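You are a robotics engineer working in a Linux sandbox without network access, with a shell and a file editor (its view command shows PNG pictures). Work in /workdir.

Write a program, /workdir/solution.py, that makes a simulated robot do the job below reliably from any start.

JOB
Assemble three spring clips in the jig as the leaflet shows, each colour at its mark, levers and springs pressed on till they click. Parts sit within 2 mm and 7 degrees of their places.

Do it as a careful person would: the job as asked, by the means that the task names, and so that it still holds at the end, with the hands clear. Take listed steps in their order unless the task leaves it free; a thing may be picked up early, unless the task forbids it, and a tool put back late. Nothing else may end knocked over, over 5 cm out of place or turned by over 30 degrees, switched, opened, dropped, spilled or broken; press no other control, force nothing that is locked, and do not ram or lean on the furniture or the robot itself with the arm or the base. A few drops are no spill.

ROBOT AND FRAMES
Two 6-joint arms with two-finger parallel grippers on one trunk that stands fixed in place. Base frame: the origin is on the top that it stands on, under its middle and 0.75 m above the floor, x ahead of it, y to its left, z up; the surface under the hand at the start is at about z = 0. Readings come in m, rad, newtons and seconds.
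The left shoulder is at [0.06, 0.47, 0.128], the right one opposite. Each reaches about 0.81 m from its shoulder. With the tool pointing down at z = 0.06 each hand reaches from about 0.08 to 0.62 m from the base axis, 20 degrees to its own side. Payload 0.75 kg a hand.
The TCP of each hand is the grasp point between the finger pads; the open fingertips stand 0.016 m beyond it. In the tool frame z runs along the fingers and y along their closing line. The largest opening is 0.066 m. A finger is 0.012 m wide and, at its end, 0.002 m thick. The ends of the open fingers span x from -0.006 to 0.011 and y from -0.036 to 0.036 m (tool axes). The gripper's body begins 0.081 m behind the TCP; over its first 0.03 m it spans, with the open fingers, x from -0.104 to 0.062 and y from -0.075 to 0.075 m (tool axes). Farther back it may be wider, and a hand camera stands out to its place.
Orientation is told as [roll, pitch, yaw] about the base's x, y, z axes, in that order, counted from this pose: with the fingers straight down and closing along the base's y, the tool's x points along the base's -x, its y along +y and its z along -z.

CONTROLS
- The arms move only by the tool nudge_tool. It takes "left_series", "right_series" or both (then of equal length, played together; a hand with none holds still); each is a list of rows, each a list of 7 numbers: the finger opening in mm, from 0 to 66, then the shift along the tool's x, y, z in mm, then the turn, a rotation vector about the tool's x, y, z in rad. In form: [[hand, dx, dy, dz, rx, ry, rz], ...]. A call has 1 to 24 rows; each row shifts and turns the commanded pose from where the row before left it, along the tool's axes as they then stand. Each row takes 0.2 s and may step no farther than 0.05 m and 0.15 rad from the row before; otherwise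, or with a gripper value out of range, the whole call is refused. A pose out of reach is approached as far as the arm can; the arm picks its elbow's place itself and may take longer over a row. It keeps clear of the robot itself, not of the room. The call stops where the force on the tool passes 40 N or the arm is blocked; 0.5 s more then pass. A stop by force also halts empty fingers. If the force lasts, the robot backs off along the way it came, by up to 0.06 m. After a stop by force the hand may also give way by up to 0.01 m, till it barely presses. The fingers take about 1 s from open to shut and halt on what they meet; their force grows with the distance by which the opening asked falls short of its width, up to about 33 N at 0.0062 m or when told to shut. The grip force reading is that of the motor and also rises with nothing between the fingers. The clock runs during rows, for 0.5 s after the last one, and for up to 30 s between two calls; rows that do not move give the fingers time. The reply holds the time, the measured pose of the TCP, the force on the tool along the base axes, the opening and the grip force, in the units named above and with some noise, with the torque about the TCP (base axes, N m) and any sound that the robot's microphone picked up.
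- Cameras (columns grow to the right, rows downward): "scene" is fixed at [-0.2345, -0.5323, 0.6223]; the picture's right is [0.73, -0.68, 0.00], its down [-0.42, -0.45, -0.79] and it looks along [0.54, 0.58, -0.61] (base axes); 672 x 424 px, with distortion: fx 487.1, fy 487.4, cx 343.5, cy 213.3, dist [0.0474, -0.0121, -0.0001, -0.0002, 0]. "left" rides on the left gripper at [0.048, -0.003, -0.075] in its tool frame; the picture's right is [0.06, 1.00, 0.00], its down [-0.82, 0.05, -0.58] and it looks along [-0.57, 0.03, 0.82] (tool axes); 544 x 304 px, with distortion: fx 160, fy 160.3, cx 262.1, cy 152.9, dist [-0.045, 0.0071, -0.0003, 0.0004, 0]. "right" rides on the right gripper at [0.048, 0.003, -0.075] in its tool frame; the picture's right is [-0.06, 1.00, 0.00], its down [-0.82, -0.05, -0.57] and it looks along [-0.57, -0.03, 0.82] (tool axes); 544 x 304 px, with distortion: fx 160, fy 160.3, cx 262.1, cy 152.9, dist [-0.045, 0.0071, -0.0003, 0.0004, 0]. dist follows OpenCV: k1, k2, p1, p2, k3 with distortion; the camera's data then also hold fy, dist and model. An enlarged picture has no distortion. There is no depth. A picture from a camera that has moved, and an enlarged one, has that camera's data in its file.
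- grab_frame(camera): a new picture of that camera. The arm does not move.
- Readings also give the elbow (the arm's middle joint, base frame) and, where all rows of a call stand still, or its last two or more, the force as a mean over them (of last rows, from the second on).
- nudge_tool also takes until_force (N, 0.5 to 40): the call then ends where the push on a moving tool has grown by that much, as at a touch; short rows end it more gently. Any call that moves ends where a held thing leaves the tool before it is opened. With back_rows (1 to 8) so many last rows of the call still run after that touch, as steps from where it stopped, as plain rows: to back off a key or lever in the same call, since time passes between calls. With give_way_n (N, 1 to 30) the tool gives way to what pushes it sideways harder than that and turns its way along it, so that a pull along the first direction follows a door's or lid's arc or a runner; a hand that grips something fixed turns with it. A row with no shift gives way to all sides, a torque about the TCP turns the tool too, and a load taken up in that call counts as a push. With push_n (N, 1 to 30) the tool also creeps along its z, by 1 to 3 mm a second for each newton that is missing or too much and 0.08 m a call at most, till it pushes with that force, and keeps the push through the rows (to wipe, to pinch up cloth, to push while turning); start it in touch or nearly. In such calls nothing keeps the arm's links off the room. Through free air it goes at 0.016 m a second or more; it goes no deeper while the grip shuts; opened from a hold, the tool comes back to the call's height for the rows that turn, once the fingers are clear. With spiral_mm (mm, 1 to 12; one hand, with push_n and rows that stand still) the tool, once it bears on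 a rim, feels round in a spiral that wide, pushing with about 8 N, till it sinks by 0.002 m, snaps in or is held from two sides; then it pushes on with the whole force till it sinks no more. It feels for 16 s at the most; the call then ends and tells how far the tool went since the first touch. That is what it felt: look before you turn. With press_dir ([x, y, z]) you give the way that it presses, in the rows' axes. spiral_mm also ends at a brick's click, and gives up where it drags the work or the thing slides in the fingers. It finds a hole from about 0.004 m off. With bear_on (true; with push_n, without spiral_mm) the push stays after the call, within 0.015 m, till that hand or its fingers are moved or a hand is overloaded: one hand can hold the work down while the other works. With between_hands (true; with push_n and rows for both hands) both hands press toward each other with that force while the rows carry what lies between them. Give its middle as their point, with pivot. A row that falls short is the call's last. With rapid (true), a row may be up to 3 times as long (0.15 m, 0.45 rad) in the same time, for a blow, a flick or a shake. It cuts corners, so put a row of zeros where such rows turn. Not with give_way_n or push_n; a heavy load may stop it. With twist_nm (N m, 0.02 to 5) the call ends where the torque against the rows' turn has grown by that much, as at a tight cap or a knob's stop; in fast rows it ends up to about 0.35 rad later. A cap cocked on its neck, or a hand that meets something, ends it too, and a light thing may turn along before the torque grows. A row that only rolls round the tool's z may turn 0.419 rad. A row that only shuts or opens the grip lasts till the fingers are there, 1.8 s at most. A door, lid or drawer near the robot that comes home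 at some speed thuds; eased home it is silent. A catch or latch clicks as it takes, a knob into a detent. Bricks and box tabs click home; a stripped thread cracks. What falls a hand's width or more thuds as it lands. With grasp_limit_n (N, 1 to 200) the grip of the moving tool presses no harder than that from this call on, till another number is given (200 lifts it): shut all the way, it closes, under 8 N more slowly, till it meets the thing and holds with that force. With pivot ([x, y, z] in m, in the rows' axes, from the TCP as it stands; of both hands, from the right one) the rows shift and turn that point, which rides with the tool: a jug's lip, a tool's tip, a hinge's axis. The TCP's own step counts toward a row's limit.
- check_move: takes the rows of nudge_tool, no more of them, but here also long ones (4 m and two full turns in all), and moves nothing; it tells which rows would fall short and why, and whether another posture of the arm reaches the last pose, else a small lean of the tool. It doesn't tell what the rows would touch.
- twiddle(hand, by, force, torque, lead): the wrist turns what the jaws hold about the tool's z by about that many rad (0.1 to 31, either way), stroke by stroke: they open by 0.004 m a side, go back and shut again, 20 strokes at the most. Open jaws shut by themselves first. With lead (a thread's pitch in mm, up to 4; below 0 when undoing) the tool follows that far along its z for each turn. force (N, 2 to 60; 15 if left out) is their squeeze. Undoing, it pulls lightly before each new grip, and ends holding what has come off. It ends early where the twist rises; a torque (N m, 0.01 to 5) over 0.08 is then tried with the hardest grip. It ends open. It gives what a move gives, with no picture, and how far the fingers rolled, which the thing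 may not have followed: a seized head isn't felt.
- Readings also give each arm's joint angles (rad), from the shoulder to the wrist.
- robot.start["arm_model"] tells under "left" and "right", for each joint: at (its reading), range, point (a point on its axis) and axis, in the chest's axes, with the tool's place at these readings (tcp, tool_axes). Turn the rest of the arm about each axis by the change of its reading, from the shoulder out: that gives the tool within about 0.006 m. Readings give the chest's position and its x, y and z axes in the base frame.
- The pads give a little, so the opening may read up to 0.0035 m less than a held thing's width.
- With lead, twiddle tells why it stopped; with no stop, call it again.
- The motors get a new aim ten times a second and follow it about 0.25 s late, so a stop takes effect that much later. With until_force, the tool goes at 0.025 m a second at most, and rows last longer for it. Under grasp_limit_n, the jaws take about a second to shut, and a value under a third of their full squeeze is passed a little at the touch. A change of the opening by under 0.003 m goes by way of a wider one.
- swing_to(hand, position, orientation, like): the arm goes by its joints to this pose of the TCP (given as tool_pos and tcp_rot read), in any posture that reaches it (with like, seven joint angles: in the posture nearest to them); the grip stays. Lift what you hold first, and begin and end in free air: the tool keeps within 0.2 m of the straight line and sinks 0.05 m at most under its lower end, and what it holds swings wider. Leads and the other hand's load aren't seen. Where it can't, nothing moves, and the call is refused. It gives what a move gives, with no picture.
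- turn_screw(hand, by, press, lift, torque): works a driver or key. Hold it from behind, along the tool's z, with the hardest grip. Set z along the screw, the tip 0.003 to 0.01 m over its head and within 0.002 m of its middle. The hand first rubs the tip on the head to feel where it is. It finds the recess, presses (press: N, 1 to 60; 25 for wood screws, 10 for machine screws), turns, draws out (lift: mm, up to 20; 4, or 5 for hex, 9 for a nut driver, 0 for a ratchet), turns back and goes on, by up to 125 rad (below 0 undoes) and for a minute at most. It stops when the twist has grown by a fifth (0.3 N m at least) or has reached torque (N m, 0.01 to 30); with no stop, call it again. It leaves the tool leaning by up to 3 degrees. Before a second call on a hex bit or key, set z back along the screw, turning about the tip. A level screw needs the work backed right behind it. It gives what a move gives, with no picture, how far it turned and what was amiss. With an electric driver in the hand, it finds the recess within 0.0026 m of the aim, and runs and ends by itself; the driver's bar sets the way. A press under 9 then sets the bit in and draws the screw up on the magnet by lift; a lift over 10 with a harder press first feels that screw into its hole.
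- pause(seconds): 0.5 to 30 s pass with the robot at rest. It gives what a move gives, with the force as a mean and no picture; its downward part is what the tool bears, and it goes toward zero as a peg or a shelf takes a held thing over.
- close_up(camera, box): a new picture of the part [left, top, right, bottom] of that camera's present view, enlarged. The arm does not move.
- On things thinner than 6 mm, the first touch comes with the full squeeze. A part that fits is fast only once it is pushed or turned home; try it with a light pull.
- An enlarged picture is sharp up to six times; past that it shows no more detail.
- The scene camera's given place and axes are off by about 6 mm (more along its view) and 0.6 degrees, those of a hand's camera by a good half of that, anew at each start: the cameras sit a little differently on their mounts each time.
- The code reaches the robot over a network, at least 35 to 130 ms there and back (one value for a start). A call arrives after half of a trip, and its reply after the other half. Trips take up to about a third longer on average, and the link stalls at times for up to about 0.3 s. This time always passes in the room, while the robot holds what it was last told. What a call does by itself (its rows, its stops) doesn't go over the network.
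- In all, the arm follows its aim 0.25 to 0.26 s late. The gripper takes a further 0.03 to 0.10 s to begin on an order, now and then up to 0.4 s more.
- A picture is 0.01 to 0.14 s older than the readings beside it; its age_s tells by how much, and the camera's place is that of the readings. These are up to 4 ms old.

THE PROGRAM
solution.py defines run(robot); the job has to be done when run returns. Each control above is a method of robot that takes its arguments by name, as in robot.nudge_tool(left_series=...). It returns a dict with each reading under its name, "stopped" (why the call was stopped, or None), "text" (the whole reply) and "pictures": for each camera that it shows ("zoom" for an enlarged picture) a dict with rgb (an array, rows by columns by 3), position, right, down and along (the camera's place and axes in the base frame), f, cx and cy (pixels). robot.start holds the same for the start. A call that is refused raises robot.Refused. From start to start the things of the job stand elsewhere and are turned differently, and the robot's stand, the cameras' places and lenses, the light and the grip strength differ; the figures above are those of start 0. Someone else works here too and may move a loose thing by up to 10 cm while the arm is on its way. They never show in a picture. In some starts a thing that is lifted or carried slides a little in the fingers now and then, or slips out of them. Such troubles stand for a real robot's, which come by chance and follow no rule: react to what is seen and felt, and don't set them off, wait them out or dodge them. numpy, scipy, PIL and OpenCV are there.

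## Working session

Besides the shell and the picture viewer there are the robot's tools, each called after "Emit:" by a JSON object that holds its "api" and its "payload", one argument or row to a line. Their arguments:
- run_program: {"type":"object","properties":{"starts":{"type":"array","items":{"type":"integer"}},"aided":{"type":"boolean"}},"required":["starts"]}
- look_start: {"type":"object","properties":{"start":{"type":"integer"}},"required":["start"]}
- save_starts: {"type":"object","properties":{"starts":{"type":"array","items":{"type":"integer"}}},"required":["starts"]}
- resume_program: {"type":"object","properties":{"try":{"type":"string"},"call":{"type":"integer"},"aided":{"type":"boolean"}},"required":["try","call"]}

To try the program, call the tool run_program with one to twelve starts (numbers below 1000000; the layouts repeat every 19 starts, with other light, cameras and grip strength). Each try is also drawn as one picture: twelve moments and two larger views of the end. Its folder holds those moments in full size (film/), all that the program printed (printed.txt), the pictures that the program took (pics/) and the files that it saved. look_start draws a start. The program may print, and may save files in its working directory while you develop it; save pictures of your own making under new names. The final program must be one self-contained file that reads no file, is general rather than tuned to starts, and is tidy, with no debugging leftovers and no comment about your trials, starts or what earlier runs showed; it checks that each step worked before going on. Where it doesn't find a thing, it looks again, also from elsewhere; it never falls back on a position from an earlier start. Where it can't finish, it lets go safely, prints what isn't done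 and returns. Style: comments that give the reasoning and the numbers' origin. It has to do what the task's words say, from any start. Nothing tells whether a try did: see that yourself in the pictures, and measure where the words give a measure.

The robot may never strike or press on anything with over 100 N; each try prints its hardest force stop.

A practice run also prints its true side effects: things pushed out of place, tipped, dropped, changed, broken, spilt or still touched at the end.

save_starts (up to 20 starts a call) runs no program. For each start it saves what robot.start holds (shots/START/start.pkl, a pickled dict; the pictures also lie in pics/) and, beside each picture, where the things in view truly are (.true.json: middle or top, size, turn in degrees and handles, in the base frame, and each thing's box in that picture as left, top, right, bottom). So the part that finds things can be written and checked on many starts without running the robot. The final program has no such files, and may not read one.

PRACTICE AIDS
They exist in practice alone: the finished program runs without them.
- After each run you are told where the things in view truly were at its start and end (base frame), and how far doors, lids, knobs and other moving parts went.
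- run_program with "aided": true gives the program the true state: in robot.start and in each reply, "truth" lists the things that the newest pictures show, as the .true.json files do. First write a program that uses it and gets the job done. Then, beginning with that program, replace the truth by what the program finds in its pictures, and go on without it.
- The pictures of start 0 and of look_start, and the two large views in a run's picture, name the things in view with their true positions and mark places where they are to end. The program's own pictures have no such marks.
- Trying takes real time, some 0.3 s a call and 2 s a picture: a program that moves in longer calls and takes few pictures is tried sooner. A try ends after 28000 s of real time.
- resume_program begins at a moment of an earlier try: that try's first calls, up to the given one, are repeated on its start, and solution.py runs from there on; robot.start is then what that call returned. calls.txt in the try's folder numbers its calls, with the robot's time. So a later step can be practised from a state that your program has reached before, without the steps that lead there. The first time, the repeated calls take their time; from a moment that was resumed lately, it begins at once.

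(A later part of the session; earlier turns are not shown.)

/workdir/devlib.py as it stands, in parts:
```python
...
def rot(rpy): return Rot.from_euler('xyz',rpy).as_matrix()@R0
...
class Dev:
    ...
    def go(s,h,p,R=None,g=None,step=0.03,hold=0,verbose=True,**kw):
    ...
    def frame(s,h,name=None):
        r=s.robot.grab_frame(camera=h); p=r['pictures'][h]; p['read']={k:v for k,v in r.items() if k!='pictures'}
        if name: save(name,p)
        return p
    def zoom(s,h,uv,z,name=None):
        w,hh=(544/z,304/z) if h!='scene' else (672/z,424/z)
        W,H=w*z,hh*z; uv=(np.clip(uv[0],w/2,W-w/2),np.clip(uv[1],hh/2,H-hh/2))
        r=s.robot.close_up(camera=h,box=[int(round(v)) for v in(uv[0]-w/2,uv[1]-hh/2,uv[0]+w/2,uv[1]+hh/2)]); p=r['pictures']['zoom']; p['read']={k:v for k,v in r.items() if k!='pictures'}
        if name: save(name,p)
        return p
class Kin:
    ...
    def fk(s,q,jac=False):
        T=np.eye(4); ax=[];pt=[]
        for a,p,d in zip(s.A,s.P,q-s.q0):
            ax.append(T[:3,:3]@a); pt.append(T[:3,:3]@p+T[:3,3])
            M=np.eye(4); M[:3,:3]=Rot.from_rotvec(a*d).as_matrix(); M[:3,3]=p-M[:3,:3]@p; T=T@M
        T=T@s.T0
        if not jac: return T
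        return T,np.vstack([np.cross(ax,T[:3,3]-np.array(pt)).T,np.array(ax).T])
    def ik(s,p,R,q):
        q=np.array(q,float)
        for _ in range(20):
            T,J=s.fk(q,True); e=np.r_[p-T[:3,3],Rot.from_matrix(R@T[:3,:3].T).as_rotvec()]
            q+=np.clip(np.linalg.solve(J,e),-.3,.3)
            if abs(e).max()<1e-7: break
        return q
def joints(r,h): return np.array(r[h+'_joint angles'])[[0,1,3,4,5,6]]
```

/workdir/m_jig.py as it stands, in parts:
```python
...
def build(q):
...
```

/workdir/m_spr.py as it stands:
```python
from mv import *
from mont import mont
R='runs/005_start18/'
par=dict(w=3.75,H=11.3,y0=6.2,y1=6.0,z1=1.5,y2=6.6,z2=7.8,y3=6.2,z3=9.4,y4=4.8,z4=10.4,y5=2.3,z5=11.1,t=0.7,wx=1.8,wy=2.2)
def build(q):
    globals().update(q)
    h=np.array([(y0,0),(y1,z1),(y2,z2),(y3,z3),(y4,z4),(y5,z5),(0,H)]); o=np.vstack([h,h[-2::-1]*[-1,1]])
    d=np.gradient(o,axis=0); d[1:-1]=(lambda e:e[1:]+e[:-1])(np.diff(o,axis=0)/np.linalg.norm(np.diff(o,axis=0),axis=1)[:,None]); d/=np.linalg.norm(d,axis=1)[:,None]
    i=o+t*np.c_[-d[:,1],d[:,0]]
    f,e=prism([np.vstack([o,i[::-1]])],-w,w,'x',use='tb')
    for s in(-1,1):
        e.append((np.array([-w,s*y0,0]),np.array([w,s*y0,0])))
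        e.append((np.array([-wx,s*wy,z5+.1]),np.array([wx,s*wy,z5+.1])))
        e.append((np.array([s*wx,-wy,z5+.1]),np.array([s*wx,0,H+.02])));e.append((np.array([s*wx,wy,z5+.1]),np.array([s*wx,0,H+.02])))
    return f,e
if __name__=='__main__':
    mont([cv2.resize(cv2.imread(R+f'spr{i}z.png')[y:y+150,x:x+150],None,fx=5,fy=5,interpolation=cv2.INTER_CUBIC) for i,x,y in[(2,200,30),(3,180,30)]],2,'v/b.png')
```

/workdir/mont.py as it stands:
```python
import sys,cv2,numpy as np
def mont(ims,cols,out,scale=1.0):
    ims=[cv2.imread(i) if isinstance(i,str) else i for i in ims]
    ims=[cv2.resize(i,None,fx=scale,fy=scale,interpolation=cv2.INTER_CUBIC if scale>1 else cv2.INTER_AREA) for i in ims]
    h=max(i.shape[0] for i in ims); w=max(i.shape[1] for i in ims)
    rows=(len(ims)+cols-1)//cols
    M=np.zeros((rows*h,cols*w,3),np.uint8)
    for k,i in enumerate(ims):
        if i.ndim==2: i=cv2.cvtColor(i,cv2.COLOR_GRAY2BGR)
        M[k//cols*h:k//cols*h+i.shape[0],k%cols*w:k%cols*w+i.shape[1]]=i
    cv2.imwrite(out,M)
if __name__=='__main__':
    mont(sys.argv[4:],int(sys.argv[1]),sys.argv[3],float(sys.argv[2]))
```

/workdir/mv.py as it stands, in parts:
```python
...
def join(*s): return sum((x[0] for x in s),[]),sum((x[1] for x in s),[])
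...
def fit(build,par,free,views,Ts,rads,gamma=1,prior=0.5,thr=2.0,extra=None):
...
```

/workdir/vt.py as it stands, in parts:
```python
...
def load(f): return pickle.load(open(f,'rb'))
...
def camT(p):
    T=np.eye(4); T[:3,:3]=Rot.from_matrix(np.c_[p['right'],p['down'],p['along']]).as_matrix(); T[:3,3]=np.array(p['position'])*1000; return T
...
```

```bash
cd /workdir; cat > an1.py <<'E'
from devlib import Kin,joints,rot
from mv import *
import m_jig
np.set_printoptions(precision=1,suppress=True,linewidth=200)
R='runs/006_start18/'
st,log=load(R+'log.pkl'); h='right'; k=Kin(st,h)
par,Ts=load('jigfit.pkl'); par={a:b*62/60 for a,b in par.items()}
v=load('runs/005_start18/jig1z.pkl'); T=Ts[1].copy(); T[:3,3]*=62/60
Wj=camT(v)@T
model=m_jig.build(par); b=lambda q:model
true=[]
for i,(q,r,r2) in enumerate(log):
    qr=k.ik(np.array(r2[h+'_tool_pos']),rot(r2[h+'_tcp_rot']),q)
    s=f'{i:2d} cmd {(q-log[0][0])*1e3} err {(q-joints(r2,h))*1e3} creep {(joints(r2,h)-joints(r,h))*1e3}'
    T,J=k.fk(qr,True)
    if i<len(log)-4:
        p=load(R+f'a{i}.pkl'); C=camT(p)
        _,(Tc,)=fit(b,{},[],[p],[np.linalg.inv(C)@Wj],[8,5,3,2,2],gamma=.6); Wj=C@Tc
        if i==0: W0=Wj
        E=W0@np.linalg.inv(Wj) # true = E @ read
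        P=T[:3,3]*1000; e=np.r_[(E[:3,:3]@P+E[:3,3]-P)/1000,Rot.from_matrix(E[:3,:3]).as_rotvec()]
        s+=f' true-read {e*1e3} asq {np.linalg.solve(J,e)*1e3}'
    print(s)
print(np.array([k.fk(joints(r,h))[:3,3]-r[h+'_tool_pos'] for q,r,_ in log]).mean(0)*1e3)
print(J*1e3)
E
python3 an1.py | grep -v 'med res' | sed 's/  */ /g; s/\. / /g; s/\.\]/]/g'
```

```text
 0 cmd [0 0 0 0 0 0] err [ 2.3 -27.2 -3.9 5.7 6.2 0.3] creep [ 1 -1 2 0 0 0] true-read [-0 -0 0 0 0 -0] asq [ 0 -0 0 0 -0 0]
 1 cmd [ 3 -3 5 8 8 8] err [ 3.3 -30.2 1.1 0.7 3.2 1.3] creep [0 0 0 0 0 0] true-read [ 0.3 0.3 -0 0.2 -0.4 0.2] asq [-0.1 1.1 -2 -0.3 0.6 -0.3]
 2 cmd [ 6 -6 10 16 16 16] err [ 2.3 -33.2 -3.9 5.7 8.2 8.3] creep [0 0 3 0 0 0] true-read [ 0.3 0.1 -0 0.1 -0.2 -1 ] asq [-0.5 0.7 -1.1 -0.1 0.3 0.5]
 3 cmd [ 9 -9 15 24 24 24] err [ 2.3 -34.2 -8.9 1.7 7.2 3.3] creep [ 0 -2 0 1 5 0] true-read [ 0.7 0.2 0.1 0.4 0.7 -1.2] asq [-1.4 1.6 -3.1 0.7 1.3 -0.4]
 4 cmd [ 12 -12 20 32 32 32] err [ 3.3 -37.2 -3.9 0.7 3.2 3.3] creep [2 0 0 2 0 0] true-read [ 0.8 0.3 -0.1 1.4 4.2 -1.2] asq [-3 2.6 -4.1 4.3 1.9 -2.8]
 5 cmd [ 15 -15 25 40 40 40] err [ 3.3 -38.2 -0.9 1.7 2.2 0.3] creep [0 0 2 0 0 0] true-read [ 0.8 0.3 -0.2 0.9 4.2 -0.9] asq [-2.9 3 -4.4 4 2.4 -2.9]
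 6 cmd [ 18 -18 30 48 48 48] err [ 4.3 -39.2 2.1 4.7 0.2 8.3] creep [ 0 -2 2 0 1 0] true-read [ 0.9 0.7 -0.3 0.5 3.8 -1.1] asq [-2.5 4.7 -7.2 3.5 3.6 -2.1]
 7 cmd [ 21 -21 35 56 56 56] err [ 3.3 -42.2 2.1 3.7 2.2 6.3] creep [0 0 2 0 0 0] true-read [ 0.7 0.7 -0.5 1.1 0.9 -1.6] asq [-1.4 3.3 -4.2 1.3 0.2 -0.1]
 8 cmd [ 18 -18 30 48 48 48] err [ 0.3 -38.2 -4.9 -4.3 -3.8 -1.7] creep [0 0 0 0 0 0] true-read [ 0.8 0.7 -0.5 0.4 0.5 -1.7] asq [-1.2 3.6 -4.8 0.6 1 0.4]
 9 cmd [ 15 -15 25 40 40 40] err [ -0.7 -33.2 -7.9 -2.3 0.2 -0.7] creep [ 0 -2 -2 0 -3 0] true-read [ 0.7 0.6 -0.3 0.8 3.6 -1.2] asq [-2.3 3.9 -5.5 3.5 2.3 -1.9]
10 cmd [ 12 -12 20 32 32 32] err [ -1.7 -30.2 -10.9 0.7 -5.8 -2.7] creep [-2 0 -2 0 0 0] true-read [ 0.7 0.4 -0.4 0.3 4.3 -1.2] asq [-2.7 3.8 -5.2 4 2.8 -2.4]
11 cmd [ 9 -9 15 24 24 24] err [ -1.7 -27.2 -12.9 -2.3 0.2 2.3] creep [ 0 0 0 0 0 -2] true-read [ 0.6 0.4 -0.5 0.1 4.7 -1.2] asq [-2.7 3.8 -4.9 4.4 2.9 -2.5]
12 cmd [ 6 -6 10 16 16 16] err [ -2.7 -24.2 -10.9 -1.3 -2.8 -5.7] creep [ 0 0 -2 0 0 0] true-read [ 0.3 0.3 -0.3 0.4 -0.1 -0.5] asq [-0.2 1.4 -1.5 0 -0.3 0.3]
13 cmd [ 3 -3 5 8 8 8] err [ -1.7 -21.2 -6.9 0.7 -1.8 -3.7] creep [ 0 0 -2 -1 -2 0] true-read [-0.2 -0 -0.2 -0.3 -0.9 0.2] asq [ 0.8 -0.4 1.2 -0.9 -0.9 0.7]
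14 cmd [0 0 0 0 0 0] err [ -1.7 -18.2 -6.9 -3.3 -7.8 -0.7] creep [ 0 0 -2 0 0 0] true-read [-0.2 -0.1 -0.2 -0.2 -0.6 0.1] asq [ 0.5 -0.6 1.6 -0.6 -1 0.5]
15 cmd [-3 3 -5 -8 -8 -8] err [ -2.7 -15.2 -8.9 -1.3 -3.8 -0.7] creep [ 0 0 -1 0 0 0] true-read [-0.3 0.1 -0 -0.3 -0.6 0.8] asq [ 0.8 -0.2 0.4 -0.7 -0.2 0.1]
16 cmd [ -6 6 -10 -16 -16 -16] err [ -0.7 -12.2 -9.9 -4.3 -1.8 -2.7] creep [ 0 0 0 0 -1 -2] true-read [-0.3 -0.2 0.2 0.1 -0.8 1 ] asq [ 0.8 -1.5 2.1 -0.7 -0.9 -0.1]
17 cmd [ -9 9 -15 -24 -24 -24] err [ -1.7 -9.2 -11.9 1.7 -2.8 -3.7] creep [ 0 0 -1 0 0 0] true-read [-0.4 -0.4 0.2 -0.5 -2.2 0.8] asq [ 1.3 -2.4 3.7 -2.3 -1.6 1.1]
18 cmd [-12 12 -20 -32 -32 -32] err [ -1.7 -8.2 -10.9 -0.3 -4.8 -3.7] creep [-1 0 -2 0 0 -1] true-read [-0.6 -0.3 0.3 -0.4 -2.8 1.1] asq [ 1.9 -2.8 4.1 -2.8 -2 1.5]
19 cmd [-15 15 -25 -40 -40 -40] err [ -0.7 -6.2 -10.9 -3.3 -5.8 1.3] creep [ 0 0 -2 0 0 -2] true-read [-0.7 -0.2 0.6 -0.3 -3 0.9] asq [ 2.1 -3 3.2 -3 -1.1 1.9]
20 cmd [-18 18 -30 -48 -48 -48] err [ 1.3 -9.2 -8.9 0.7 -5.8 3.3] creep [ 0 2 -2 -5 0 0] true-read [-0.8 -0.6 0.5 -0.3 -3 1.7] asq [ 2 -4.4 6 -2.9 -2.6 1 ]
21 cmd [-21 21 -35 -56 -56 -56] err [ -1.7 -7.2 -10.9 -2.3 -4.8 0.3] creep [ 0 1 -1 0 0 0] true-read [-0.8 -0.8 0.5 -0.6 -2.4 1.4] asq [ 1.7 -5 7.1 -2.6 -2.5 0.9]
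22 cmd [-24 24 -40 -64 -64 -64] err [ -0.7 -6.2 -11.9 -4.3 -5.8 -5.7] creep [ 0 0 -2 0 0 0] true-read [-0.5 -0.8 0.7 0.1 -2.4 1.4] asq [ 1.1 -5.2 7 -2.2 -2.8 0.3]
23 cmd [-27 27 -45 -72 -72 -72] err [ -0.7 -5.2 -13.9 -2.3 -1.8 -1.7] creep [-2 0 -1 0 0 -2] true-read [-0.7 -1 0.7 -1 -2.1 1.7] asq [ 1.3 -5.1 6.8 -2.4 -1.7 0.3]
24 cmd [-24 24 -40 -64 -64 -64] err [ 2.3 -8.2 -4.9 0.7 -3.8 3.3] creep [ 0 0 -4 2 7 0] true-read [-0.7 -0.8 0.6 0.1 -2.1 1.9] asq [ 1.2 -5.3 7.6 -2 -3.2 -0.1]
25 cmd [-21 21 -35 -56 -56 -56] err [ 2.3 -13.2 -1.9 8.7 2.2 -1.7] creep [0 0 2 0 0 2] true-read [-0.8 -1 0.5 -0.7 -1.5 1.8] asq [ 1.3 -5.2 7.3 -1.7 -2.1 -0.1]
26 cmd [-18 18 -30 -48 -48 -48] err [ 3.3 -16.2 -1.9 4.7 5.2 0.3] creep [0 0 2 1 0 0] true-read [-0.5 -0.7 0.6 -0.2 -3 1.6] asq [ 1.5 -4.5 6 -2.9 -2.6 0.6]
27 cmd [-15 15 -25 -40 -40 -40] err [ 2.3 -19.2 1.1 3.7 4.2 8.3] creep [2 0 2 0 0 0] true-read [-0.4 -0.7 0.4 -0.1 -3 1.5] asq [ 1.3 -4.4 6.4 -2.9 -3.1 0.5]
28 cmd [-12 12 -20 -32 -32 -32] err [ 4.3 -22.2 1.1 0.7 3.2 9.3] creep [0 0 3 0 2 0] true-read [-0.2 -0.5 0.4 -0.2 -3.1 1 ] asq [ 1 -3.2 4.2 -3 -2.1 0.7]
29 cmd [ -9 9 -15 -24 -24 -24] err [ 5.3 -25.2 -0.9 0.7 -0.8 6.3] creep [0 0 0 0 2 0] true-read [-0 -0.3 0.7 0.4 -2.6 0.5] asq [ 0.7 -2.7 2.5 -2.3 -1.2 0.8]
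30 cmd [ -6 6 -10 -16 -16 -16] err [ 3.3 -28.2 0.1 2.7 2.2 2.3] creep [0 0 2 0 2 0] true-read [ 0.1 -0.2 0.3 -0.3 -2.2 0.2] asq [ 0.5 -1.4 1.3 -2.2 -0.5 0.8]
31 cmd [-3 3 -5 -8 -8 -8] err [ 0.3 -29.2 -2.9 0.7 5.2 -0.7] creep [ 0 -2 3 3 0 0] true-read [ 0 -0.3 0.1 -0 -0.7 -0.2] asq [ 0 -1.2 1.6 -0.6 -0.7 0.4]
32 cmd [0 0 0 0 0 0] err [ 2.3 -32.2 -8.9 -0.3 7.2 2.3] creep [1 0 0 0 4 0] true-read [ 0.5 -0.1 0.2 0.4 -0.2 -0.7] asq [-1 -0.2 -0.4 -0 0.2 -0.3]
33 cmd [ 3 -3 5 8 8 8] err [ 1.3 -33.2 -5.9 0.7 8.2 1.3] creep [ 0 -2 2 0 2 0] true-read [ 0.4 -0.2 -0 0.2 -0.4 -1 ] asq [-0.8 -0.2 0.4 -0.3 -0.6 0.3]
34 cmd [0 0 0 0 0 0] err [ -1.7 -30.2 -8.9 -3.3 0.2 -0.7] creep [ 0 0 -2 0 0 0] true-read [ 0.2 -0.1 -0 0.1 -0.1 -0.4] asq [-0.5 -0.1 0.3 -0 -0.3 -0.2]
35 cmd [-3 3 -5 -8 -8 -8] err [ -0.7 -27.2 -13.9 -2.3 -0.8 -0.7] creep [0 0 0 0 0 0] true-read [ 0.3 -0.1 0.2 -0.1 -0.1 -0.4] asq [-0.6 -0.1 -0.5 -0.2 0.6 -0.2]
36 cmd [0 0 0 0 0 0] err [ 2.3 -28.2 -6.9 1.7 0.2 4.3] creep [ 0 0 -2 0 7 0] true-read [ 0.1 -0.2 0.1 0.4 -0 -0.5] asq [-0.4 -0.8 0.9 0.1 -0.5 0 ]
37 cmd [ 3 -3 5 8 8 8] err [ 3.3 -31.2 -1.9 2.7 3.2 3.3] creep [0 0 0 0 0 2] true-read [ 0.2 -0.2 0.2 0.2 -0.3 -0.3] asq [-0.5 -0.7 0.6 -0.2 -0.3 -0.2]
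38 cmd [ 6 -6 10 16 16 16] err [ 2.3 -33.2 -1.9 3.7 8.2 2.3] creep [ 2 -1 0 0 1 2] true-read [ 0.5 0.3 0 0.3 -0.5 -0.7] asq [-0.6 1.2 -2.3 -0.3 0.6 0.2]
39 cmd [ 6 -6 10 16 16 16] err [ 1.3 -31.2 -5.9 3.7 8.2 2.3] creep [0 0 0 0 0 0]
40 cmd [ 6 -6 10 16 16 16] err [ 1.3 -29.2 -5.9 3.7 6.2 2.3] creep [0 0 0 0 0 0]
41 cmd [ 6 -6 10 16 16 16] err [ 1.3 -27.2 -7.9 1.7 6.2 2.3] creep [0 0 0 0 0 0]
42 cmd [ 6 -6 10 16 16 16] err [ 1.3 -27.2 -7.9 1.7 4.2 2.3] creep [0 0 0 0 0 0]
[ 0 -0.1 -0.1]
[[-463.5 -24.2 -105.2 -180.5 -77.3 0 ]
 [ 188.2 -58.2 -253.1 76.1 -183.8 -0.1]
 [ 0 -500.2 -278.9 3.9 11.7 0 ]
 [ 0 -923.4 -923.4 371.6 -921.2 -41.6]
 [ 0 383.8 383.8 894.3 388.5 -46.2]
 [1000 0 -0 -249.3 20.4 -998.1]]
```

```bash
cd /workdir; cat > an2.py <<'E'
from devlib import Kin,joints,rot
from vt import *
np.set_printoptions(precision=1,suppress=True,linewidth=200)
R='runs/006_start18/'
st,log=load(R+'log.pkl'); h='right'; k=Kin(st,h)
for i,(q,r,r2) in enumerate(log):
    if 8<i<30: continue
    a=np.array(r[h+'_tool_pos']);b=np.array(r2[h+'_tool_pos'])
    T,J=k.fk(joints(r2,h),True)
    s=f'{i} fk-pos {(T[:3,3]-b)*1e3} creep {(b-a)*1e3} pos {b*1e3} tau {J.T@np.r_[r2[h+"_wrist_force"],r2[h+"_moment"]]*10}'
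    if i<39: p=load(R+f'a{i}.pkl'); s+=f" cam {p['position']*1e3}"
    print(s)
print(p['read'])
print(log[-1][2]['text'])
E
python3 an2.py | sed 's/  */ /g; s/\. / /g; s/\.\]/]/g'
```

```text
0 fk-pos [-0.2 -0.1 -0.3] creep [-0.4 -0.3 -0.2] pos [257.9 -3.3 65.4] tau [ 0.9 -7.2 -17.2 0.1 -11.5 -0.3] cam [210.6 1.8 140.7]
1 fk-pos [-0.3 0.1 0 ] creep [-0.3 -0.1 0 ] pos [253.8 -4.2 65.2] tau [ -0.8 -7.9 -12.5 -1.1 -8 -0.5] cam [207.5 1.7 141.4]
2 fk-pos [ 0 -0.1 -0.3] creep [-0.3 -0.6 -0.6] pos [249.8 -6.1 62.8] tau [ -1.8 -7.7 -24.9 -1.5 -18.3 -0.7] cam [204.1 0.7 139.3]
3 fk-pos [0.2 0.2 0.2] creep [-0.9 -0.8 0.3] pos [244.4 -9 60.7] tau [-1.6 7.1 -6 -1.3 -9.7 -0.4] cam [200.2 -0.5 137.5]
4 fk-pos [-0.4 0.6 -0.3] creep [-0.2 0.1 0.3] pos [241.5 -10.5 61.4] tau [ 0.7 4.2 -5.6 -0.6 -7.9 -0.2] cam [198.3 -0.9 138.8]
5 fk-pos [ 0 0 -0.2] creep [-0.3 -0.2 0.1] pos [237.6 -10.9 62 ] tau [ -3.4 3.5 -13.5 -1.5 -14.3 -0.4] cam [195.1 -0.5 139.6]
6 fk-pos [ 0.1 -0.3 0.3] creep [-0.3 -0.3 0.1] pos [234.8 -12.1 62.2] tau [ -3.4 -1.7 -20.6 -1.5 -17.7 -0.5] cam [192.9 -1.6 140.2]
7 fk-pos [-0.1 0.2 0 ] creep [-0.4 -0.3 0 ] pos [230.5 -13.6 61.4] tau [ -2.9 -3.4 -25.1 -1.2 -20.3 -0.4] cam [189.7 -1.9 139.9]
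8 fk-pos [-0.3 -0.3 -0.3] creep [0.1 0.2 0.3] pos [230.7 -13.2 61.6] tau [ 4.3 3.4 -8.2 2.3 -7.5 -0.3] cam [189.7 -1.7 140.1]
30 fk-pos [-0.1 -0.4 -0.4] creep [-0.3 -0.3 -0.2] pos [265.6 -0.2 65.9] tau [ -2.1 -3.5 -19 -1.6 -15.9 -0.6] cam [216.3 3.2 140.4]
31 fk-pos [0.3 0.3 0.4] creep [-1.3 -0.9 -0.9] pos [259.4 -1.7 63.9] tau [ 3.5 -6.2 -25 0.9 -18.5 0.1] cam [211.8 3.1 139 ]
32 fk-pos [ 0.2 -0.4 -0 ] creep [-1.3 -0.4 -0.1] pos [255.8 -4 61.2] tau [-1.2 3.6 -6.4 -0.8 -8.4 -0.3] cam [208.9 1.6 136.9]
33 fk-pos [-0.5 -0.3 0.1] creep [-0.3 -0.2 0.1] pos [252.7 -4.4 61.6] tau [ 2.2 -1.1 -17.7 0.3 -15.4 -0.4] cam [206.4 2 137.7]
34 fk-pos [0 0.1 0.1] creep [0.1 0.3 0.4] pos [253.1 -4.6 62.2] tau [-2.9 9 8 -0.5 2.4 0.4] cam [206.9 1.6 138.1]
35 fk-pos [ 0.4 -0.6 -0.6] creep [0.3 0.4 0.5] pos [256.7 -4.1 62.8] tau [-1.4 10.1 9.3 -0.1 4 0.4] cam [209.4 1.1 138.2]
36 fk-pos [ 0.1 -0.3 0.4] creep [-0.5 -1 0.3] pos [256 -4.8 63.4] tau [-0.7 10 8.2 0.3 1.1 0.5] cam [209 1.1 139 ]
37 fk-pos [0.2 0.1 0.2] creep [-0.4 0 0.1] pos [253.3 -5.1 63.7] tau [ -1.7 -6 -12.2 -1.3 -8.2 -0.2] cam [207 1.5 139.6]
38 fk-pos [-0.1 0.1 0.2] creep [-0.7 -0.1 0.2] pos [249.8 -5.6 62.8] tau [ -4 -2.6 -18.6 -1.8 -15.5 0.2] cam [204 1.2 139.1]
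39 fk-pos [-0.1 -0.1 -0.2] creep [0 0 0] pos [248.9 -6.1 63.1] tau [ -7.1 3 -9.3 -3.3 -10.1 -0.2]
40 fk-pos [ 0.2 -0.1 0.4] creep [0 0 0] pos [248.5 -6.4 63.6] tau [ 2 1.2 -8.7 0.3 -8.5 -0.3]
41 fk-pos [-0.2 -0.1 0 ] creep [0 0 0] pos [248.4 -6.6 64.4] tau [-0.4 1.3 -6.4 -0.4 -6.6 -0.5]
42 fk-pos [-0 -0.5 -0.5] creep [0 0 0] pos [248.1 -6.6 64.9] tau [-1.5 2.6 -4 -1 -5 0 ]
{'stopped': None, 'text': '1.89 times; it has an f, cx and cy of its own', '1.89 times; it has an f, cx and cy of its own': ''}
t: 127.6
left_tool_pos: [0.2484, 0.3006, 0.2013]
left_tcp_rot: [0.0, -0.002, -0.001]
left_wrist_force: [0.0, -0.8, -0.4]
left_mean force: [0.12, -0.07, -0.1]
left_moment: [-0.01, 0.03, -0.01]
left_finger_gap: 0.0659
left_finger_force: 0.0
left_joint angles: [0.733, -0.346, 0.0, 2.014, 0.0, 1.471, 0.731]
left_elbow: [0.0259, 0.4999, 0.4301]
right_tool_pos: [0.2481, -0.0066, 0.0649]
right_tcp_rot: [-0.047, 0.04, -0.019]
right_wrist_force: [1.1, 1.9, -0.9]
right_mean force: [1.08, 2.34, -0.8]
right_moment: [0.03, -0.06, 0.0]
right_finger_gap: 0.0659
right_finger_force: 0.1
right_joint angles: [1.176, 0.614, 0.0, 1.21, 0.023, 1.379, 1.189]
right_elbow: [0.1452, -0.2661, 0.3389]
chest position: [-0.0001, -0.0001, 0.1279]
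chest axes: [[1.0, 0.0, 0.0], [0.0, 1.0, 0.0], [0.0, 0.0, 1.0]]
```

```bash
cd /workdir; cat > exp.py <<'E'
def run(robot):
    t0=time.time()
    d=Dev(robot); h='right'; k=Kin(robot.start,h)
    d.go('left',[0.25,0.3,0.2],rot([0,0,0]))
    r=d.go(h,[0.26,0,0.08],rot([0,0,0]),hold=3)
    q0=k.ik(*d.cur[h],joints(r,h))
    for i in range(8):
        r=robot.pause(seconds=10); print(r['t'],r[h+'_tool_pos'],r[h+'_tcp_rot'],r[h+'_mean force'],time.time()-t0)
    def cmd(qs):
        p0,Ra=d.cur[h]; rows=[]
        for q in qs:
            T=k.fk(q); rows.append([66,*map(float,Ra.T@(T[:3,3]-p0)*1000),*map(float,Rot.from_matrix(Ra.T@T[:3,:3]).as_rotvec())]); p0,Ra=T[:3,3],T[:3,:3]
        d.cur[h]=(p0,Ra); return robot.nudge_tool(right_series=rows)
    def qr(r): return k.ik(np.array(r[h+'_tool_pos']),rot(r[h+'_tcp_rot']),q0)
    off=q0-qr(r); print('off',off*1e3)
    np.set_printoptions(precision=1,suppress=True)
    _,J=k.fk(q0,True)
    for j,amps in enumerate([[1.5,2.5,3.5,5,7,10],[8,14,17,20,24,30],[3,6,8,10,13,17],[2,4,6,8,11,15],[2,4,6,8,11,15]]):
        for n in (1,8):
            out=[]
            for a in amps:
                o=[]
                for sg in(1,-1):
                    qa=qr(r); pa=np.array(r[h+'_tool_pos']); e=np.zeros(6); e[j]=sg*a/1000
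                    r=cmd([qa+off+e]*n+[qa+off]*2)
                    dp=np.array(r[h+'_tool_pos'])-pa
                    m=dp@J[:3,j]/(J[:3,j]@J[:3,j]); o.append(f'{m*1e3:.1f}({np.linalg.norm(dp-m*J[:3,j])*1e3:.1f})')
                out.append(f'{a}: '+' '.join(o))
            print('j',j,'rows',n,' | '.join(out))
    print(time.time()-t0,r['t'])
E
cat devlib.py exp.py > solution.py
```

```text
(no output)
```

Emit:
{"api": "run_program", "payload": {
  "starts": [18]
}}

```text
start 18: the program ran to its end; ended at 320 s after 130 calls; force stops 0; side effects: none; picture: runs/007_start18/film.png
truly, at the start (base frame, m): large clip base middle [0.321, 0.198, 0.021], turned 10.0 degrees; large clip base middle [0.327, 0.15, 0.021], turned -175.0 degrees; large clip base middle [0.339, 0.103, 0.021], turned 6.0 degrees; red clip lever middle [0.187, -0.271, 0.017], turned -14.0 degrees; large clip spring middle [0.185, 0.315, 0.006], turned 73.0 degrees; yellow clip lever middle [0.165, -0.316, 0.017], turned -8.0 degrees; large clip spring middle [0.386, -0.049, 0.006], turned 135.0 degrees; blue clip lever middle [0.187, -0.222, 0.017], turned 171.0 degrees; large clip spring middle [0.367, -0.099, 0.006], turned -98.0 degrees; ribbed parts board middle [0.329, 0.15, 0.008], turned -82.0 degrees; leaflet middle [0.53, -0.071, 0.133], turned -93.0 degrees; thick black washer middle [0.41, 0.463, 0.016], turned -90.0 degrees; brass thumb nut middle [0.245, 0.45, 0.009], turned 90.0 degrees; ribbed parts board middle [0.179, -0.27, 0.008], turned -101.0 degrees; brass thumb nut middle [0.18, 0.45, 0.009], turned 90.0 degrees; copper sprue bush middle [0.41, 0.515, 0.019], turned -90.0 degrees
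truly, at the end (base frame, m): large clip base middle [0.321, 0.198, 0.021], turned 10.0 degrees; large clip base middle [0.327, 0.15, 0.021], turned -175.0 degrees; large clip base middle [0.339, 0.103, 0.021], turned 6.0 degrees; red clip lever middle [0.187, -0.271, 0.017], turned -14.0 degrees; yellow clip lever middle [0.165, -0.316, 0.017], turned -8.0 degrees; large clip spring middle [0.386, -0.049, 0.006], turned 135.0 degrees; blue clip lever middle [0.187, -0.222, 0.017], turned 171.0 degrees; large clip spring middle [0.367, -0.099, 0.006], turned -98.0 degrees; ribbed parts board middle [0.329, 0.15, 0.008], turned -82.0 degrees; brass thumb nut middle [0.245, 0.45, 0.009], turned 90.0 degrees; brass thumb nut middle [0.18, 0.45, 0.009], turned 90.0 degrees; leaflet middle [0.53, -0.071, 0.133], turned -93.0 degrees; ribbed parts board middle [0.179, -0.27, 0.008], turned -101.0 degrees; brass core insert middle [0.25, 0.525, 0.008], turned -80.0 degrees; thick black washer middle [0.41, 0.463, 0.016], turned -90.0 degrees; black core insert middle [0.18, 0.525, 0.008], turned -87.0 degrees
91, 0.1995] [0.009, 0.005, -0.002] [4.9, -3.8, 3.3] None 1.6
right [0.26 0.   0.08] -> [0.2617, 0.0003, 0.0823] [0.0, 0.0, 0.002] [2.8, 4.4, 2.0] None 3.9
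14.5 [0.2606, -0.0004, 0.0808] [-0.003, 0.0, 0.002] [1.52, 2.91, 1.33] 12.986752986907959
25.1 [0.2603, -0.0005, 0.0803] [-0.003, 0.0, 0.003] [0.5, 0.83, 0.5] 22.178871631622314
35.7 [0.2603, -0.0003, 0.0802] [-0.003, 0.0, 0.003] [0.18, 0.25, 0.2] 31.87423849105835
46.3 [0.2602, -0.0003, 0.0801] [-0.003, 0.0, 0.003] [0.09, 0.08, 0.07] 42.03010153770447
56.9 [0.2602, -0.0003, 0.0801] [-0.003, 0.0, 0.003] [0.16, 0.06, 0.01] 51.18821930885315
67.5 [0.2602, -0.0003, 0.0801] [-0.003, 0.0, 0.003] [0.13, -0.03, -0.03] 61.25389742851257
78.1 [0.2602, -0.0003, 0.08] [-0.003, 0.0, 0.003] [0.07, 0.07, 0.09] 71.23391103744507
88.7 [0.2602, -0.0003, 0.08] [-0.003, 0.0, 0.003] [0.02, -0.04, -0.05] 80.53225088119507
off [ 0.1276 -1.3509  2.351   1.2117 -3.7589  2.8727]
j 0 rows 1 1.5: 0.0(0.0) 0.0(0.0) | 2.5: -0.1(0.2) 0.0(0.1) | 3.5: 0.0(0.0) 0.0(0.0) | 5: 0.0(0.0) -1.8(0.2) | 7: 1.6(0.2) -3.0(0.3) | 10: 1.6(0.1) -3.6(0.2)
j 0 rows 8 1.5: 0.5(0.5) -0.3(0.1) | 2.5: 0.1(0.4) -0.3(0.1) | 3.5: 0.2(0.1) -0.4(0.1) | 5: 1.1(0.3) -3.3(0.9) | 7: 2.8(0.3) -2.4(0.2) | 10: 1.5(0.3) -4.7(0.1)
j 1 rows 1 8: 0.2(0.1) 0.1(0.3) | 14: -0.1(0.3) -0.0(0.2) | 17: 1.1(0.7) -0.1(0.5) | 20: 2.1(0.4) 0.4(0.2) | 24: 1.3(0.4) -0.3(0.6) | 30: 0.3(0.4) -0.2(0.1)
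j 1 rows 8 8: 0.3(0.2) 0.1(0.7) | 14: 0.5(0.4) -0.3(0.6) | 17: 1.7(0.2) 0.9(0.5) | 20: 2.3(0.3) -0.8(0.3) | 24: 9.2(0.2) 2.7(0.2) | 30: 12.1(0.6) -2.8(0.5)
j 2 rows 1 3: 0.2(0.1) 0.2(0.2) | 6: 0.2(0.1) 0.2(0.4) | 8: 5.9(0.4) -0.7(0.2) | 10: 2.6(0.5) -2.2(0.8) | 13: 8.6(0.2) 2.1(0.9) | 17: 11.0(0.6) -2.6(0.6)
j 2 rows 8 3: 1.2(0.1) -0.6(0.1) | 6: 8.5(0.6) -0.9(0.2) | 8: 3.5(0.4) 1.8(1.5) | 10: 8.8(0.2) -3.5(0.3) | 13: 6.9(0.5) -4.5(0.3) | 17: 8.0(0.6) 0.9(0.3)
j 3 rows 1 2: 1.5(0.6) -0.0(0.1) | 4: 0.5(0.1) -0.2(0.1) | 6: 0.3(0.2) -0.6(0.5) | 8: -0.7(0.1) -4.0(0.5) | 11: 0.5(0.0) 0.0(0.0) | 15: -0.5(0.1) 0.0(0.0)
j 3 rows 8 2: 0.0(0.0) -0.2(0.1) | 4: -0.5(0.1) 0.0(0.0) | 6: 0.3(0.1) 0.2(0.1) | 8: 3.0(0.1) 0.2(0.1) | 11: 2.1(0.5) 1.5(1.0) | 15: 2.5(0.7) -2.6(0.3)
j 4 rows 1 2: 0.0(0.0) -0.5(0.0) | 4: -0.5(0.1) 0.5(0.1) | 6: 0.7(0.2) 0.0(0.0) | 8: 1.1(0.1) -0.9(0.1) | 11: -2.0(0.2) -4.9(0.2) | 15: 6.5(1.2) -4.7(0.1)
j 4 rows 8 2: 1.1(0.2) 0.0(0.0) | 4: 0.7(0.5) -0.5(0.1) | 6: 0.7(0.1) -1.3(0.1) | 8: 2.5(0.1) -2.8(0.2) | 11: 0.5(0.1) -1.8(0.2) | 15: 2.7(0.1) -2.6(0.2)
301.51527309417725 319.9
```

```bash
cd /workdir; cat runs/007*/printed.txt | head -12
```

```text
left [0.25 0.3  0.2 ] -> [0.2516, 0.2991, 0.1995] [0.009, 0.005, -0.002] [4.9, -3.8, 3.3] None 1.6
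right [0.26 0.   0.08] -> [0.2617, 0.0003, 0.0823] [0.0, 0.0, 0.002] [2.8, 4.4, 2.0] None 3.9
14.5 [0.2606, -0.0004, 0.0808] [-0.003, 0.0, 0.002] [1.52, 2.91, 1.33] 12.986752986907959
25.1 [0.2603, -0.0005, 0.0803] [-0.003, 0.0, 0.003] [0.5, 0.83, 0.5] 22.178871631622314
35.7 [0.2603, -0.0003, 0.0802] [-0.003, 0.0, 0.003] [0.18, 0.25, 0.2] 31.87423849105835
46.3 [0.2602, -0.0003, 0.0801] [-0.003, 0.0, 0.003] [0.09, 0.08, 0.07] 42.03010153770447
56.9 [0.2602, -0.0003, 0.0801] [-0.003, 0.0, 0.003] [0.16, 0.06, 0.01] 51.18821930885315
67.5 [0.2602, -0.0003, 0.0801] [-0.003, 0.0, 0.003] [0.13, -0.03, -0.03] 61.25389742851257
78.1 [0.2602, -0.0003, 0.08] [-0.003, 0.0, 0.003] [0.07, 0.07, 0.09] 71.23391103744507
88.7 [0.2602, -0.0003, 0.08] [-0.003, 0.0, 0.003] [0.02, -0.04, -0.05] 80.53225088119507
off [ 0.1276 -1.3509  2.351   1.2117 -3.7589  2.8727]
j 0 rows 1 1.5: 0.0(0.0) 0.0(0.0) | 2.5: -0.1(0.2) 0.0(0.1) | 3.5: 0.0(0.0) 0.0(0.0) | 5: 0.0(0.0) -1.8(0.2) | 7: 1.6(0.2) -3.0(0.3) | 10: 1.6(0.1) -3.6(0.2)
```

```bash
cd /workdir
cat > an3.py <<'E'
from devlib import Kin,joints,rot
from vt import *
np.set_printoptions(precision=2,suppress=True,linewidth=200)
R='runs/006_start18/'
st,log=load(R+'log.pkl'); h='right'; k=Kin(st,h)
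E=[];Tq=[];F=[]
for i,(q,r,r2) in enumerate(log):
    qr=k.ik(np.array(r2[h+'_tool_pos']),rot(r2[h+'_tcp_rot']),q)
    T,J=k.fk(qr,True); w=np.r_[r2[h+"_mean force"],r2[h+"_moment"]]
    E.append(q-qr); Tq.append(J.T@w); F.append(w)
E=np.array(E)*1e3;Tq=np.array(Tq);F=np.array(F)
for j in range(6):
    A=np.c_[E,np.ones(len(E))]; c,*_=np.linalg.lstsq(A,Tq[:,j],rcond=None); print(j,c*[1e3,1e3,1e3,1e3,1e3,1e3,1],np.std(A@c-Tq[:,j]),np.std(Tq[:,j]))
for j in range(6):
    A=np.c_[F,np.ones(len(E))]; c,*_=np.linalg.lstsq(A,E[:,j],rcond=None); print(j,c,np.std(A@c-E[:,j]),np.std(E[:,j]))
print(np.c_[E,F][::2])
E
python3 an3.py
```

```text
0 [-36.02  -1.04   3.2  -13.41   2.2   -4.14   0.01] 0.07876920120018986 0.12086223393789924
1 [  53.16  -23.49 -133.37   20.07 -108.14   25.46   -1.13] 0.2508287302192423 0.684647315492185
2 [  96.65   46.29 -220.85   18.23 -228.69   44.81   -0.12] 0.4522142692918926 1.8504156644618863
3 [-19.96  -0.45  -4.47  -4.33  -7.41   1.04  -0.02] 0.03207762391898726 0.09323702001099607
4 [  36.02   51.16 -124.7    -1.94 -146.1    24.51    0.47] 0.25147969965425043 1.3669759065935314
5 [-7.72 -0.05 -1.5  -1.63 -2.01  2.94 -0.01] 0.023520503656334686 0.03418684987949406
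0 [ 1.22 -0.51  0.06  5.04 -7.99  6.87  0.56] 0.9653708247236704 2.1084745253013684
1 [ -1.08  -1.35   6.77   7.17  -9.74  -1.4  -20.03] 2.037177659025941 10.514919749973119
2 [ 1.36 -0.34  1.62 20.39  3.79 -0.03 -5.19] 2.6067306349253876 4.724953852000228
3 [ 2.29 -0.94  0.69 16.08  8.01  7.34  1.26] 1.8099604183269 2.926177432994967
4 [  0.78   0.15   0.13  -0.76 -13.84  -1.91   0.45] 2.596506696565603 4.70031114533368
5 [  1.86  -0.7   -0.2    9.19  -8.48 -11.35   0.86] 2.311897146393 3.4401391589443056
[[  2.85 -27.68  -2.1    5.12   5.01   1.74   3.07   6.43   0.45   0.07  -0.04   0.03]
 [  2.1  -32.17  -4.55   5.93   8.92   8.03   3.41   7.48  -0.25   0.14  -0.12   0.07]
 [  4.   -36.03  -5.09   2.     2.41   2.54   1.61   2.86  -1.88   0.13  -0.14   0.02]
 [  4.41 -41.02   4.17   3.68  -1.03   8.81   3.38   7.8   -0.94   0.17  -0.1    0.04]
 [  0.81 -37.69  -4.64  -4.58  -2.65  -1.34   1.26   3.15  -1.03  -0.12   0.11   0.03]
 [ -2.32 -29.69 -11.23   1.28  -5.22  -1.43  -2.25  -4.17  -1.88  -0.11   0.08  -0.05]
 [ -1.91 -24.09 -10.35  -0.81  -2.9   -4.27  -1.12  -1.47  -0.76  -0.16   0.12   0.05]
 [ -2.43 -17.38  -7.43  -2.93  -7.46  -1.62  -2.95  -6.19  -1.1   -0.16   0.09  -0.01]
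 [ -0.08 -11.71 -10.09  -4.2   -1.85  -3.91  -1.58  -2.69   0.58  -0.16   0.04  -0.01]
 [ -2.24  -8.12 -10.86   0.56  -5.68  -3.83  -4.16  -9.08  -0.49  -0.11   0.05   0.01]
 [  0.55  -7.67  -8.66   2.26  -6.16   1.02  -3.57  -8.64  -0.21  -0.09   0.09  -0.01]
 [ -1.31  -6.47 -11.31  -3.73  -6.01  -6.02  -4.49  -9.02  -0.24  -0.17   0.11   0.01]
 [  1.58  -8.77  -5.23   1.31  -4.38   2.88  -4.55  -9.94  -1.33   0.16  -0.1    0.01]
 [  2.29 -15.48  -1.69   4.82   5.82   0.17   2.17   3.77   1.2    0.12  -0.12   0.04]
 [  3.8  -23.83   3.09   2.08   2.55   6.8    2.57   5.02   1.06   0.14  -0.13   0.04]
 [  2.74 -27.37  -0.     3.76   3.84   4.01   3.04   5.8    0.23   0.2   -0.13   0.06]
 [  1.23 -32.43  -8.38   0.81   7.81   1.32   1.63   3.61  -1.33   0.17  -0.09   0.03]
 [ -2.1  -30.4   -8.75  -2.09  -0.35  -1.24  -0.63  -1.03  -1.6    0.     0.05  -0.04]
 [  1.71 -29.94  -5.3    2.12  -0.54   3.49  -0.37  -1.29  -1.97   0.15  -0.03  -0.05]
 [  2.61 -34.36  -0.73   3.66   6.67   2.05   3.43   7.25  -0.74   0.13  -0.11  -0.02]
 [  0.82 -28.98  -7.47   3.67   8.03   2.3    1.78   3.98  -0.91   0.07  -0.07   0.03]
 [  0.25 -26.47  -7.43   3.65   5.48   1.68   1.08   2.34  -0.8    0.03  -0.06   0.  ]]
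```

```bash
cd /workdir; cat > exp.py <<'E'
def run(robot):
    d=Dev(robot); h='right'
    d.go('left',[0.25,0.3,0.2],rot([0,0,0]))
    d.go(h,[0.34,-0.07,0.2],rot([0,-0.4,0]))
    for g in (66,44,24,12,0):
        r=d.go(h,d.cur[h][0],g=g,hold=6,verbose=False); print(g,r[h+'_finger_gap'],r[h+'_finger_force'])
        p=d.zoom(h,(262,150),3.5,f'f{g}'); 
        if g in(66,24): d.frame(h,f'ff{g}')
    def show(t,r): print(t,r[h+'_tool_pos'],r[h+'_tcp_rot'],r[h+'_wrist_force'],r.get(h+'_mean force'),r[h+'_moment'],r['stopped'],r['t'])
    def rows(rs,**kw): return robot.nudge_tool(right_series=[[0,0,0,z,0,0,0] for z in rs],**kw)
    d.go(h,[0.30,-0.14,0.03],rot([0,0,0]),hold=2)
    for i in range(6): r=rows([5,5,0,0]); show(f'down {i}',r)
    r=rows([-20,-20,-20]); show('up',r); show('eq',robot.pause(seconds=25))
    r=rows([5]*12,until_force=5); show('until',r); print(r['text'])
    r=rows([-10,-10]); show('up20',r); show('eq',robot.pause(seconds=25))
    r=rows([10,10,0,0]); show('down20',r)
    r=rows([0]*12,push_n=12); show('push',r); print([l for l in r['text'].split('\n') if not l.startswith(('left','right_','chest'))])
    r=rows([0,0]); show('still',r)
    r=rows([-10,-10]); show('up20',r); show('eq',robot.pause(seconds=25))
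E
cat devlib.py exp.py > solution.py
```

```text
(no output)
```

Emit:
{"api": "run_program", "payload": {
  "starts": [18]
}}

```text
start 18: the program ran to its end; ended at 114 s after 31 calls; force stops 1, the hardest at 46 N; side effects: none; picture: runs/008_start18/film.png
truly, at the start (base frame, m): large clip base middle [0.321, 0.198, 0.021], turned 10.0 degrees; large clip base middle [0.327, 0.15, 0.021], turned -175.0 degrees; large clip base middle [0.339, 0.103, 0.021], turned 6.0 degrees; red clip lever middle [0.187, -0.271, 0.017], turned -14.0 degrees; large clip spring middle [0.185, 0.315, 0.006], turned 73.0 degrees; yellow clip lever middle [0.165, -0.316, 0.017], turned -8.0 degrees; large clip spring middle [0.386, -0.049, 0.006], turned 135.0 degrees; blue clip lever middle [0.187, -0.222, 0.017], turned 171.0 degrees; large clip spring middle [0.367, -0.099, 0.006], turned -98.0 degrees; ribbed parts board middle [0.329, 0.15, 0.008], turned -82.0 degrees; leaflet middle [0.53, -0.071, 0.133], turned -93.0 degrees; thick black washer middle [0.41, 0.463, 0.016], turned -90.0 degrees; brass thumb nut middle [0.245, 0.45, 0.009], turned 90.0 degrees; ribbed parts board middle [0.179, -0.27, 0.008], turned -101.0 degrees; brass thumb nut middle [0.18, 0.45, 0.009], turned 90.0 degrees; copper sprue bush middle [0.41, 0.515, 0.019], turned -90.0 degrees
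truly, at the end (base frame, m): large clip base middle [0.321, 0.198, 0.021], turned 10.0 degrees; large clip base middle [0.327, 0.15, 0.021], turned -175.0 degrees; large clip base middle [0.339, 0.103, 0.021], turned 6.0 degrees; red clip lever middle [0.187, -0.271, 0.017], turned -14.0 degrees; yellow clip lever middle [0.165, -0.316, 0.017], turned -8.0 degrees; large clip spring middle [0.386, -0.049, 0.006], turned 135.0 degrees; blue clip lever middle [0.187, -0.222, 0.017], turned 171.0 degrees; large clip spring middle [0.367, -0.099, 0.006], turned -98.0 degrees; ribbed parts board middle [0.179, -0.27, 0.008], turned -101.0 degrees; leaflet middle [0.53, -0.071, 0.133], turned -93.0 degrees; brass thumb nut middle [0.245, 0.45, 0.009], turned 90.0 degrees; brass thumb nut middle [0.18, 0.45, 0.009], turned 90.0 degrees; ribbed parts board middle [0.329, 0.15, 0.008], turned -82.0 degrees; brass core insert middle [0.25, 0.525, 0.008], turned -80.0 degrees; thick black washer middle [0.41, 0.463, 0.016], turned -90.0 degrees; black core insert middle [0.18, 0.525, 0.008], turned -87.0 degrees
5] [0.044, -0.024, 0.0] [-9.5, -9.8, 36.6] [-9.38, -8.74, 35.46] [-0.58, 0.31, -0.07] None 25.7
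up [0.297, -0.1405, 0.0417] [0.004, 0.004, 0.002] [-0.3, 0.5, -3.9] None [0.14, -0.08, -0.06] None 26.9
eq [0.2992, -0.1384, 0.0491] [0.016, -0.007, 0.002] [1.4, 2.7, -1.6] [0.94, 1.5, -2.95] [0.01, -0.04, -0.03] None 52.5
until [0.3031, -0.1331, 0.015] [0.038, -0.024, 0.0] [-0.9, -0.8, 1.5] None [0.09, -0.16, 0.01] stopped in row 12 (right hand): the force on the tool changed by as much as was asked; the commanded pose now lies on the row's line, as far along as the tool got 55.5
t: 55.5
left_tool_pos: [0.2492, 0.3005, 0.1985]
left_tcp_rot: [0.007, 0.005, -0.004]
left_wrist_force: [0.1, 0.1, 0.0]
left_moment: [0.01, 0.0, 0.01]
left_finger_gap: 0.0659
left_finger_force: 0.1
left_joint angles: [0.731, -0.335, 0.0, 2.016, -0.002, 1.471, 0.728]
left_elbow: [0.0278, 0.4981, 0.431]
right_tool_pos: [0.3031, -0.1331, 0.015]
right_tcp_rot: [0.038, -0.024, 0.0]
right_wrist_force: [-0.9, -0.8, 1.5]
right_moment: [0.09, -0.16, 0.01]
right_finger_gap: 0.0002
right_finger_force: 0.3
right_joint angles: [0.944, 0.36, 0.0, 1.827, 0.005, 0.909, 0.939]
right_elbow: [0.155, -0.3391, 0.3883]
right joints allow a turn about the tool's z of: [2.094, -4.014]
chest position: [-0.0001, -0.0001, 0.1279]
chest axes: [[1.0, 0.0, 0.0], [0.0, 1.0, 0.0], [0.0, 0.0, 1.0]]
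stops so far: 1, the hardest at 46 N
stopped in row 12 (right hand): the force on the tool changed by as much as was asked; the commanded pose now lies on the row's line, as far along as the tool got
up20 [0.2996, -0.1378, 0.0227] [0.016, -0.007, 0.0] [-1.4, -1.1, -4.6] None [0.13, -0.14, 0.01] None 56.5
eq [0.3017, -0.135, 0.0296] [0.03, -0.016, 0.0] [1.3, 2.1, -1.3] [0.93, 1.28, -2.99] [0.01, -0.02, -0.02] None 82.1
down20 [0.3047, -0.1304, 0.0223] [0.053, -0.031, -0.002] [0.7, 1.7, 2.7] [1.22, 1.77, 3.14] [-0.19, 0.12, 0.01] None 83.5
push [0.3052, -0.1299, 0.0148] [0.056, -0.033, -0.002] [-1.8, -1.0, 16.1] [-1.88, -2.43, 14.02] [-0.29, 0.16, -0.02] None 86.6
['t: 86.6', "right joints allow a turn about the tool's z of: [2.094, -4.014]", 'stops so far: 1, the hardest at 46 N']
still [0.3052, -0.1299, 0.0148] [0.056, -0.033, -0.002] [-1.8, -1.6, 16.2] [-1.69, -1.76, 16.73] [-0.24, 0.16, -0.03] None 87.6
up20 [0.3012, -0.1355, 0.015] [0.026, -0.014, -0.002] [0.3, 0.0, -2.9] None [0.14, -0.12, -0.01] None 88.6
eq [0.3024, -0.1332, 0.02] [0.033, -0.018, 0.0] [0.1, 1.9, -1.2] [0.11, 0.08, -2.14] [0.0, -0.05, -0.04] None 114.2
```

```bash
cd /workdir; cat runs/008*/printed.txt | head -16; cd runs/008*; python3 ../../mont.py 3 1.1 ../../v/a.png f66.png f44.png f24.png f12.png f0.png ff24.png
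```

```text
left [0.25 0.3  0.2 ] -> [0.2511, 0.2998, 0.1996] [0.011, 0.007, -0.002] [4.9, -3.7, 3.3] None 1.6
right [ 0.34 -0.07  0.2 ] -> [0.338, -0.0668, 0.1906] [-0.017, -0.38, 0.007] [5.3, 10.0, 2.4] None 2.8
66 0.0659 0.1
44 0.0441 0.0
24 0.0239 0.0
12 0.012 0.0
0 0.0 21.5
right [ 0.3  -0.14  0.03] -> [0.2996, -0.136, 0.0404] [0.014, -0.012, 0.004] [1.1, 2.0, 3.1] None 17.3
down 0 [0.301, -0.1361, 0.0288] [0.014, -0.012, 0.004] [0.4, 1.9, 3.5] [0.86, 1.93, 3.42] [-0.19, 0.08, -0.01] None 18.7
down 1 [0.3015, -0.1359, 0.0194] [0.014, -0.012, 0.004] [0.1, 1.0, 2.1] [0.54, 1.53, 2.89] [-0.18, 0.11, -0.01] None 20.1
down 2 [0.3012, -0.136, 0.0148] [0.016, -0.012, 0.004] [-2.7, -2.1, 21.4] [-1.73, -2.25, 20.62] [-0.36, 0.17, 0.0] None 21.6
down 3 [0.3008, -0.1342, 0.0154] [0.031, -0.017, 0.002] [-1.2, 0.0, -0.8] [-7.72, -9.21, 37.12] [0.12, -0.06, -0.06] stopped in row 4 (right hand): the force on the tool passed its limit at 46 N (the readings are from after the stop); the commanded pose is now the measured one 22.9
down 4 [0.3013, -0.1332, 0.0151] [0.036, -0.019, 0.002] [-3.5, -1.6, 17.5] [-3.69, -2.01, 14.53] [-0.35, 0.21, -0.03] None 24.3
down 5 [0.301, -0.1325, 0.015] [0.044, -0.024, 0.0] [-9.5, -9.8, 36.6] [-9.38, -8.74, 35.46] [-0.58, 0.31, -0.07] None 25.7
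up [0.297, -0.1405, 0.0417] [0.004, 0.004, 0.002] [-0.3, 0.5, -3.9] None [0.14, -0.08, -0.06] None 26.9
eq [0.2992, -0.1384, 0.0491] [0.016, -0.007, 0.002] [1.4, 2.7, -1.6] [0.94, 1.5, -2.95] [0.01, -0.04, -0.03] None 52.5
```

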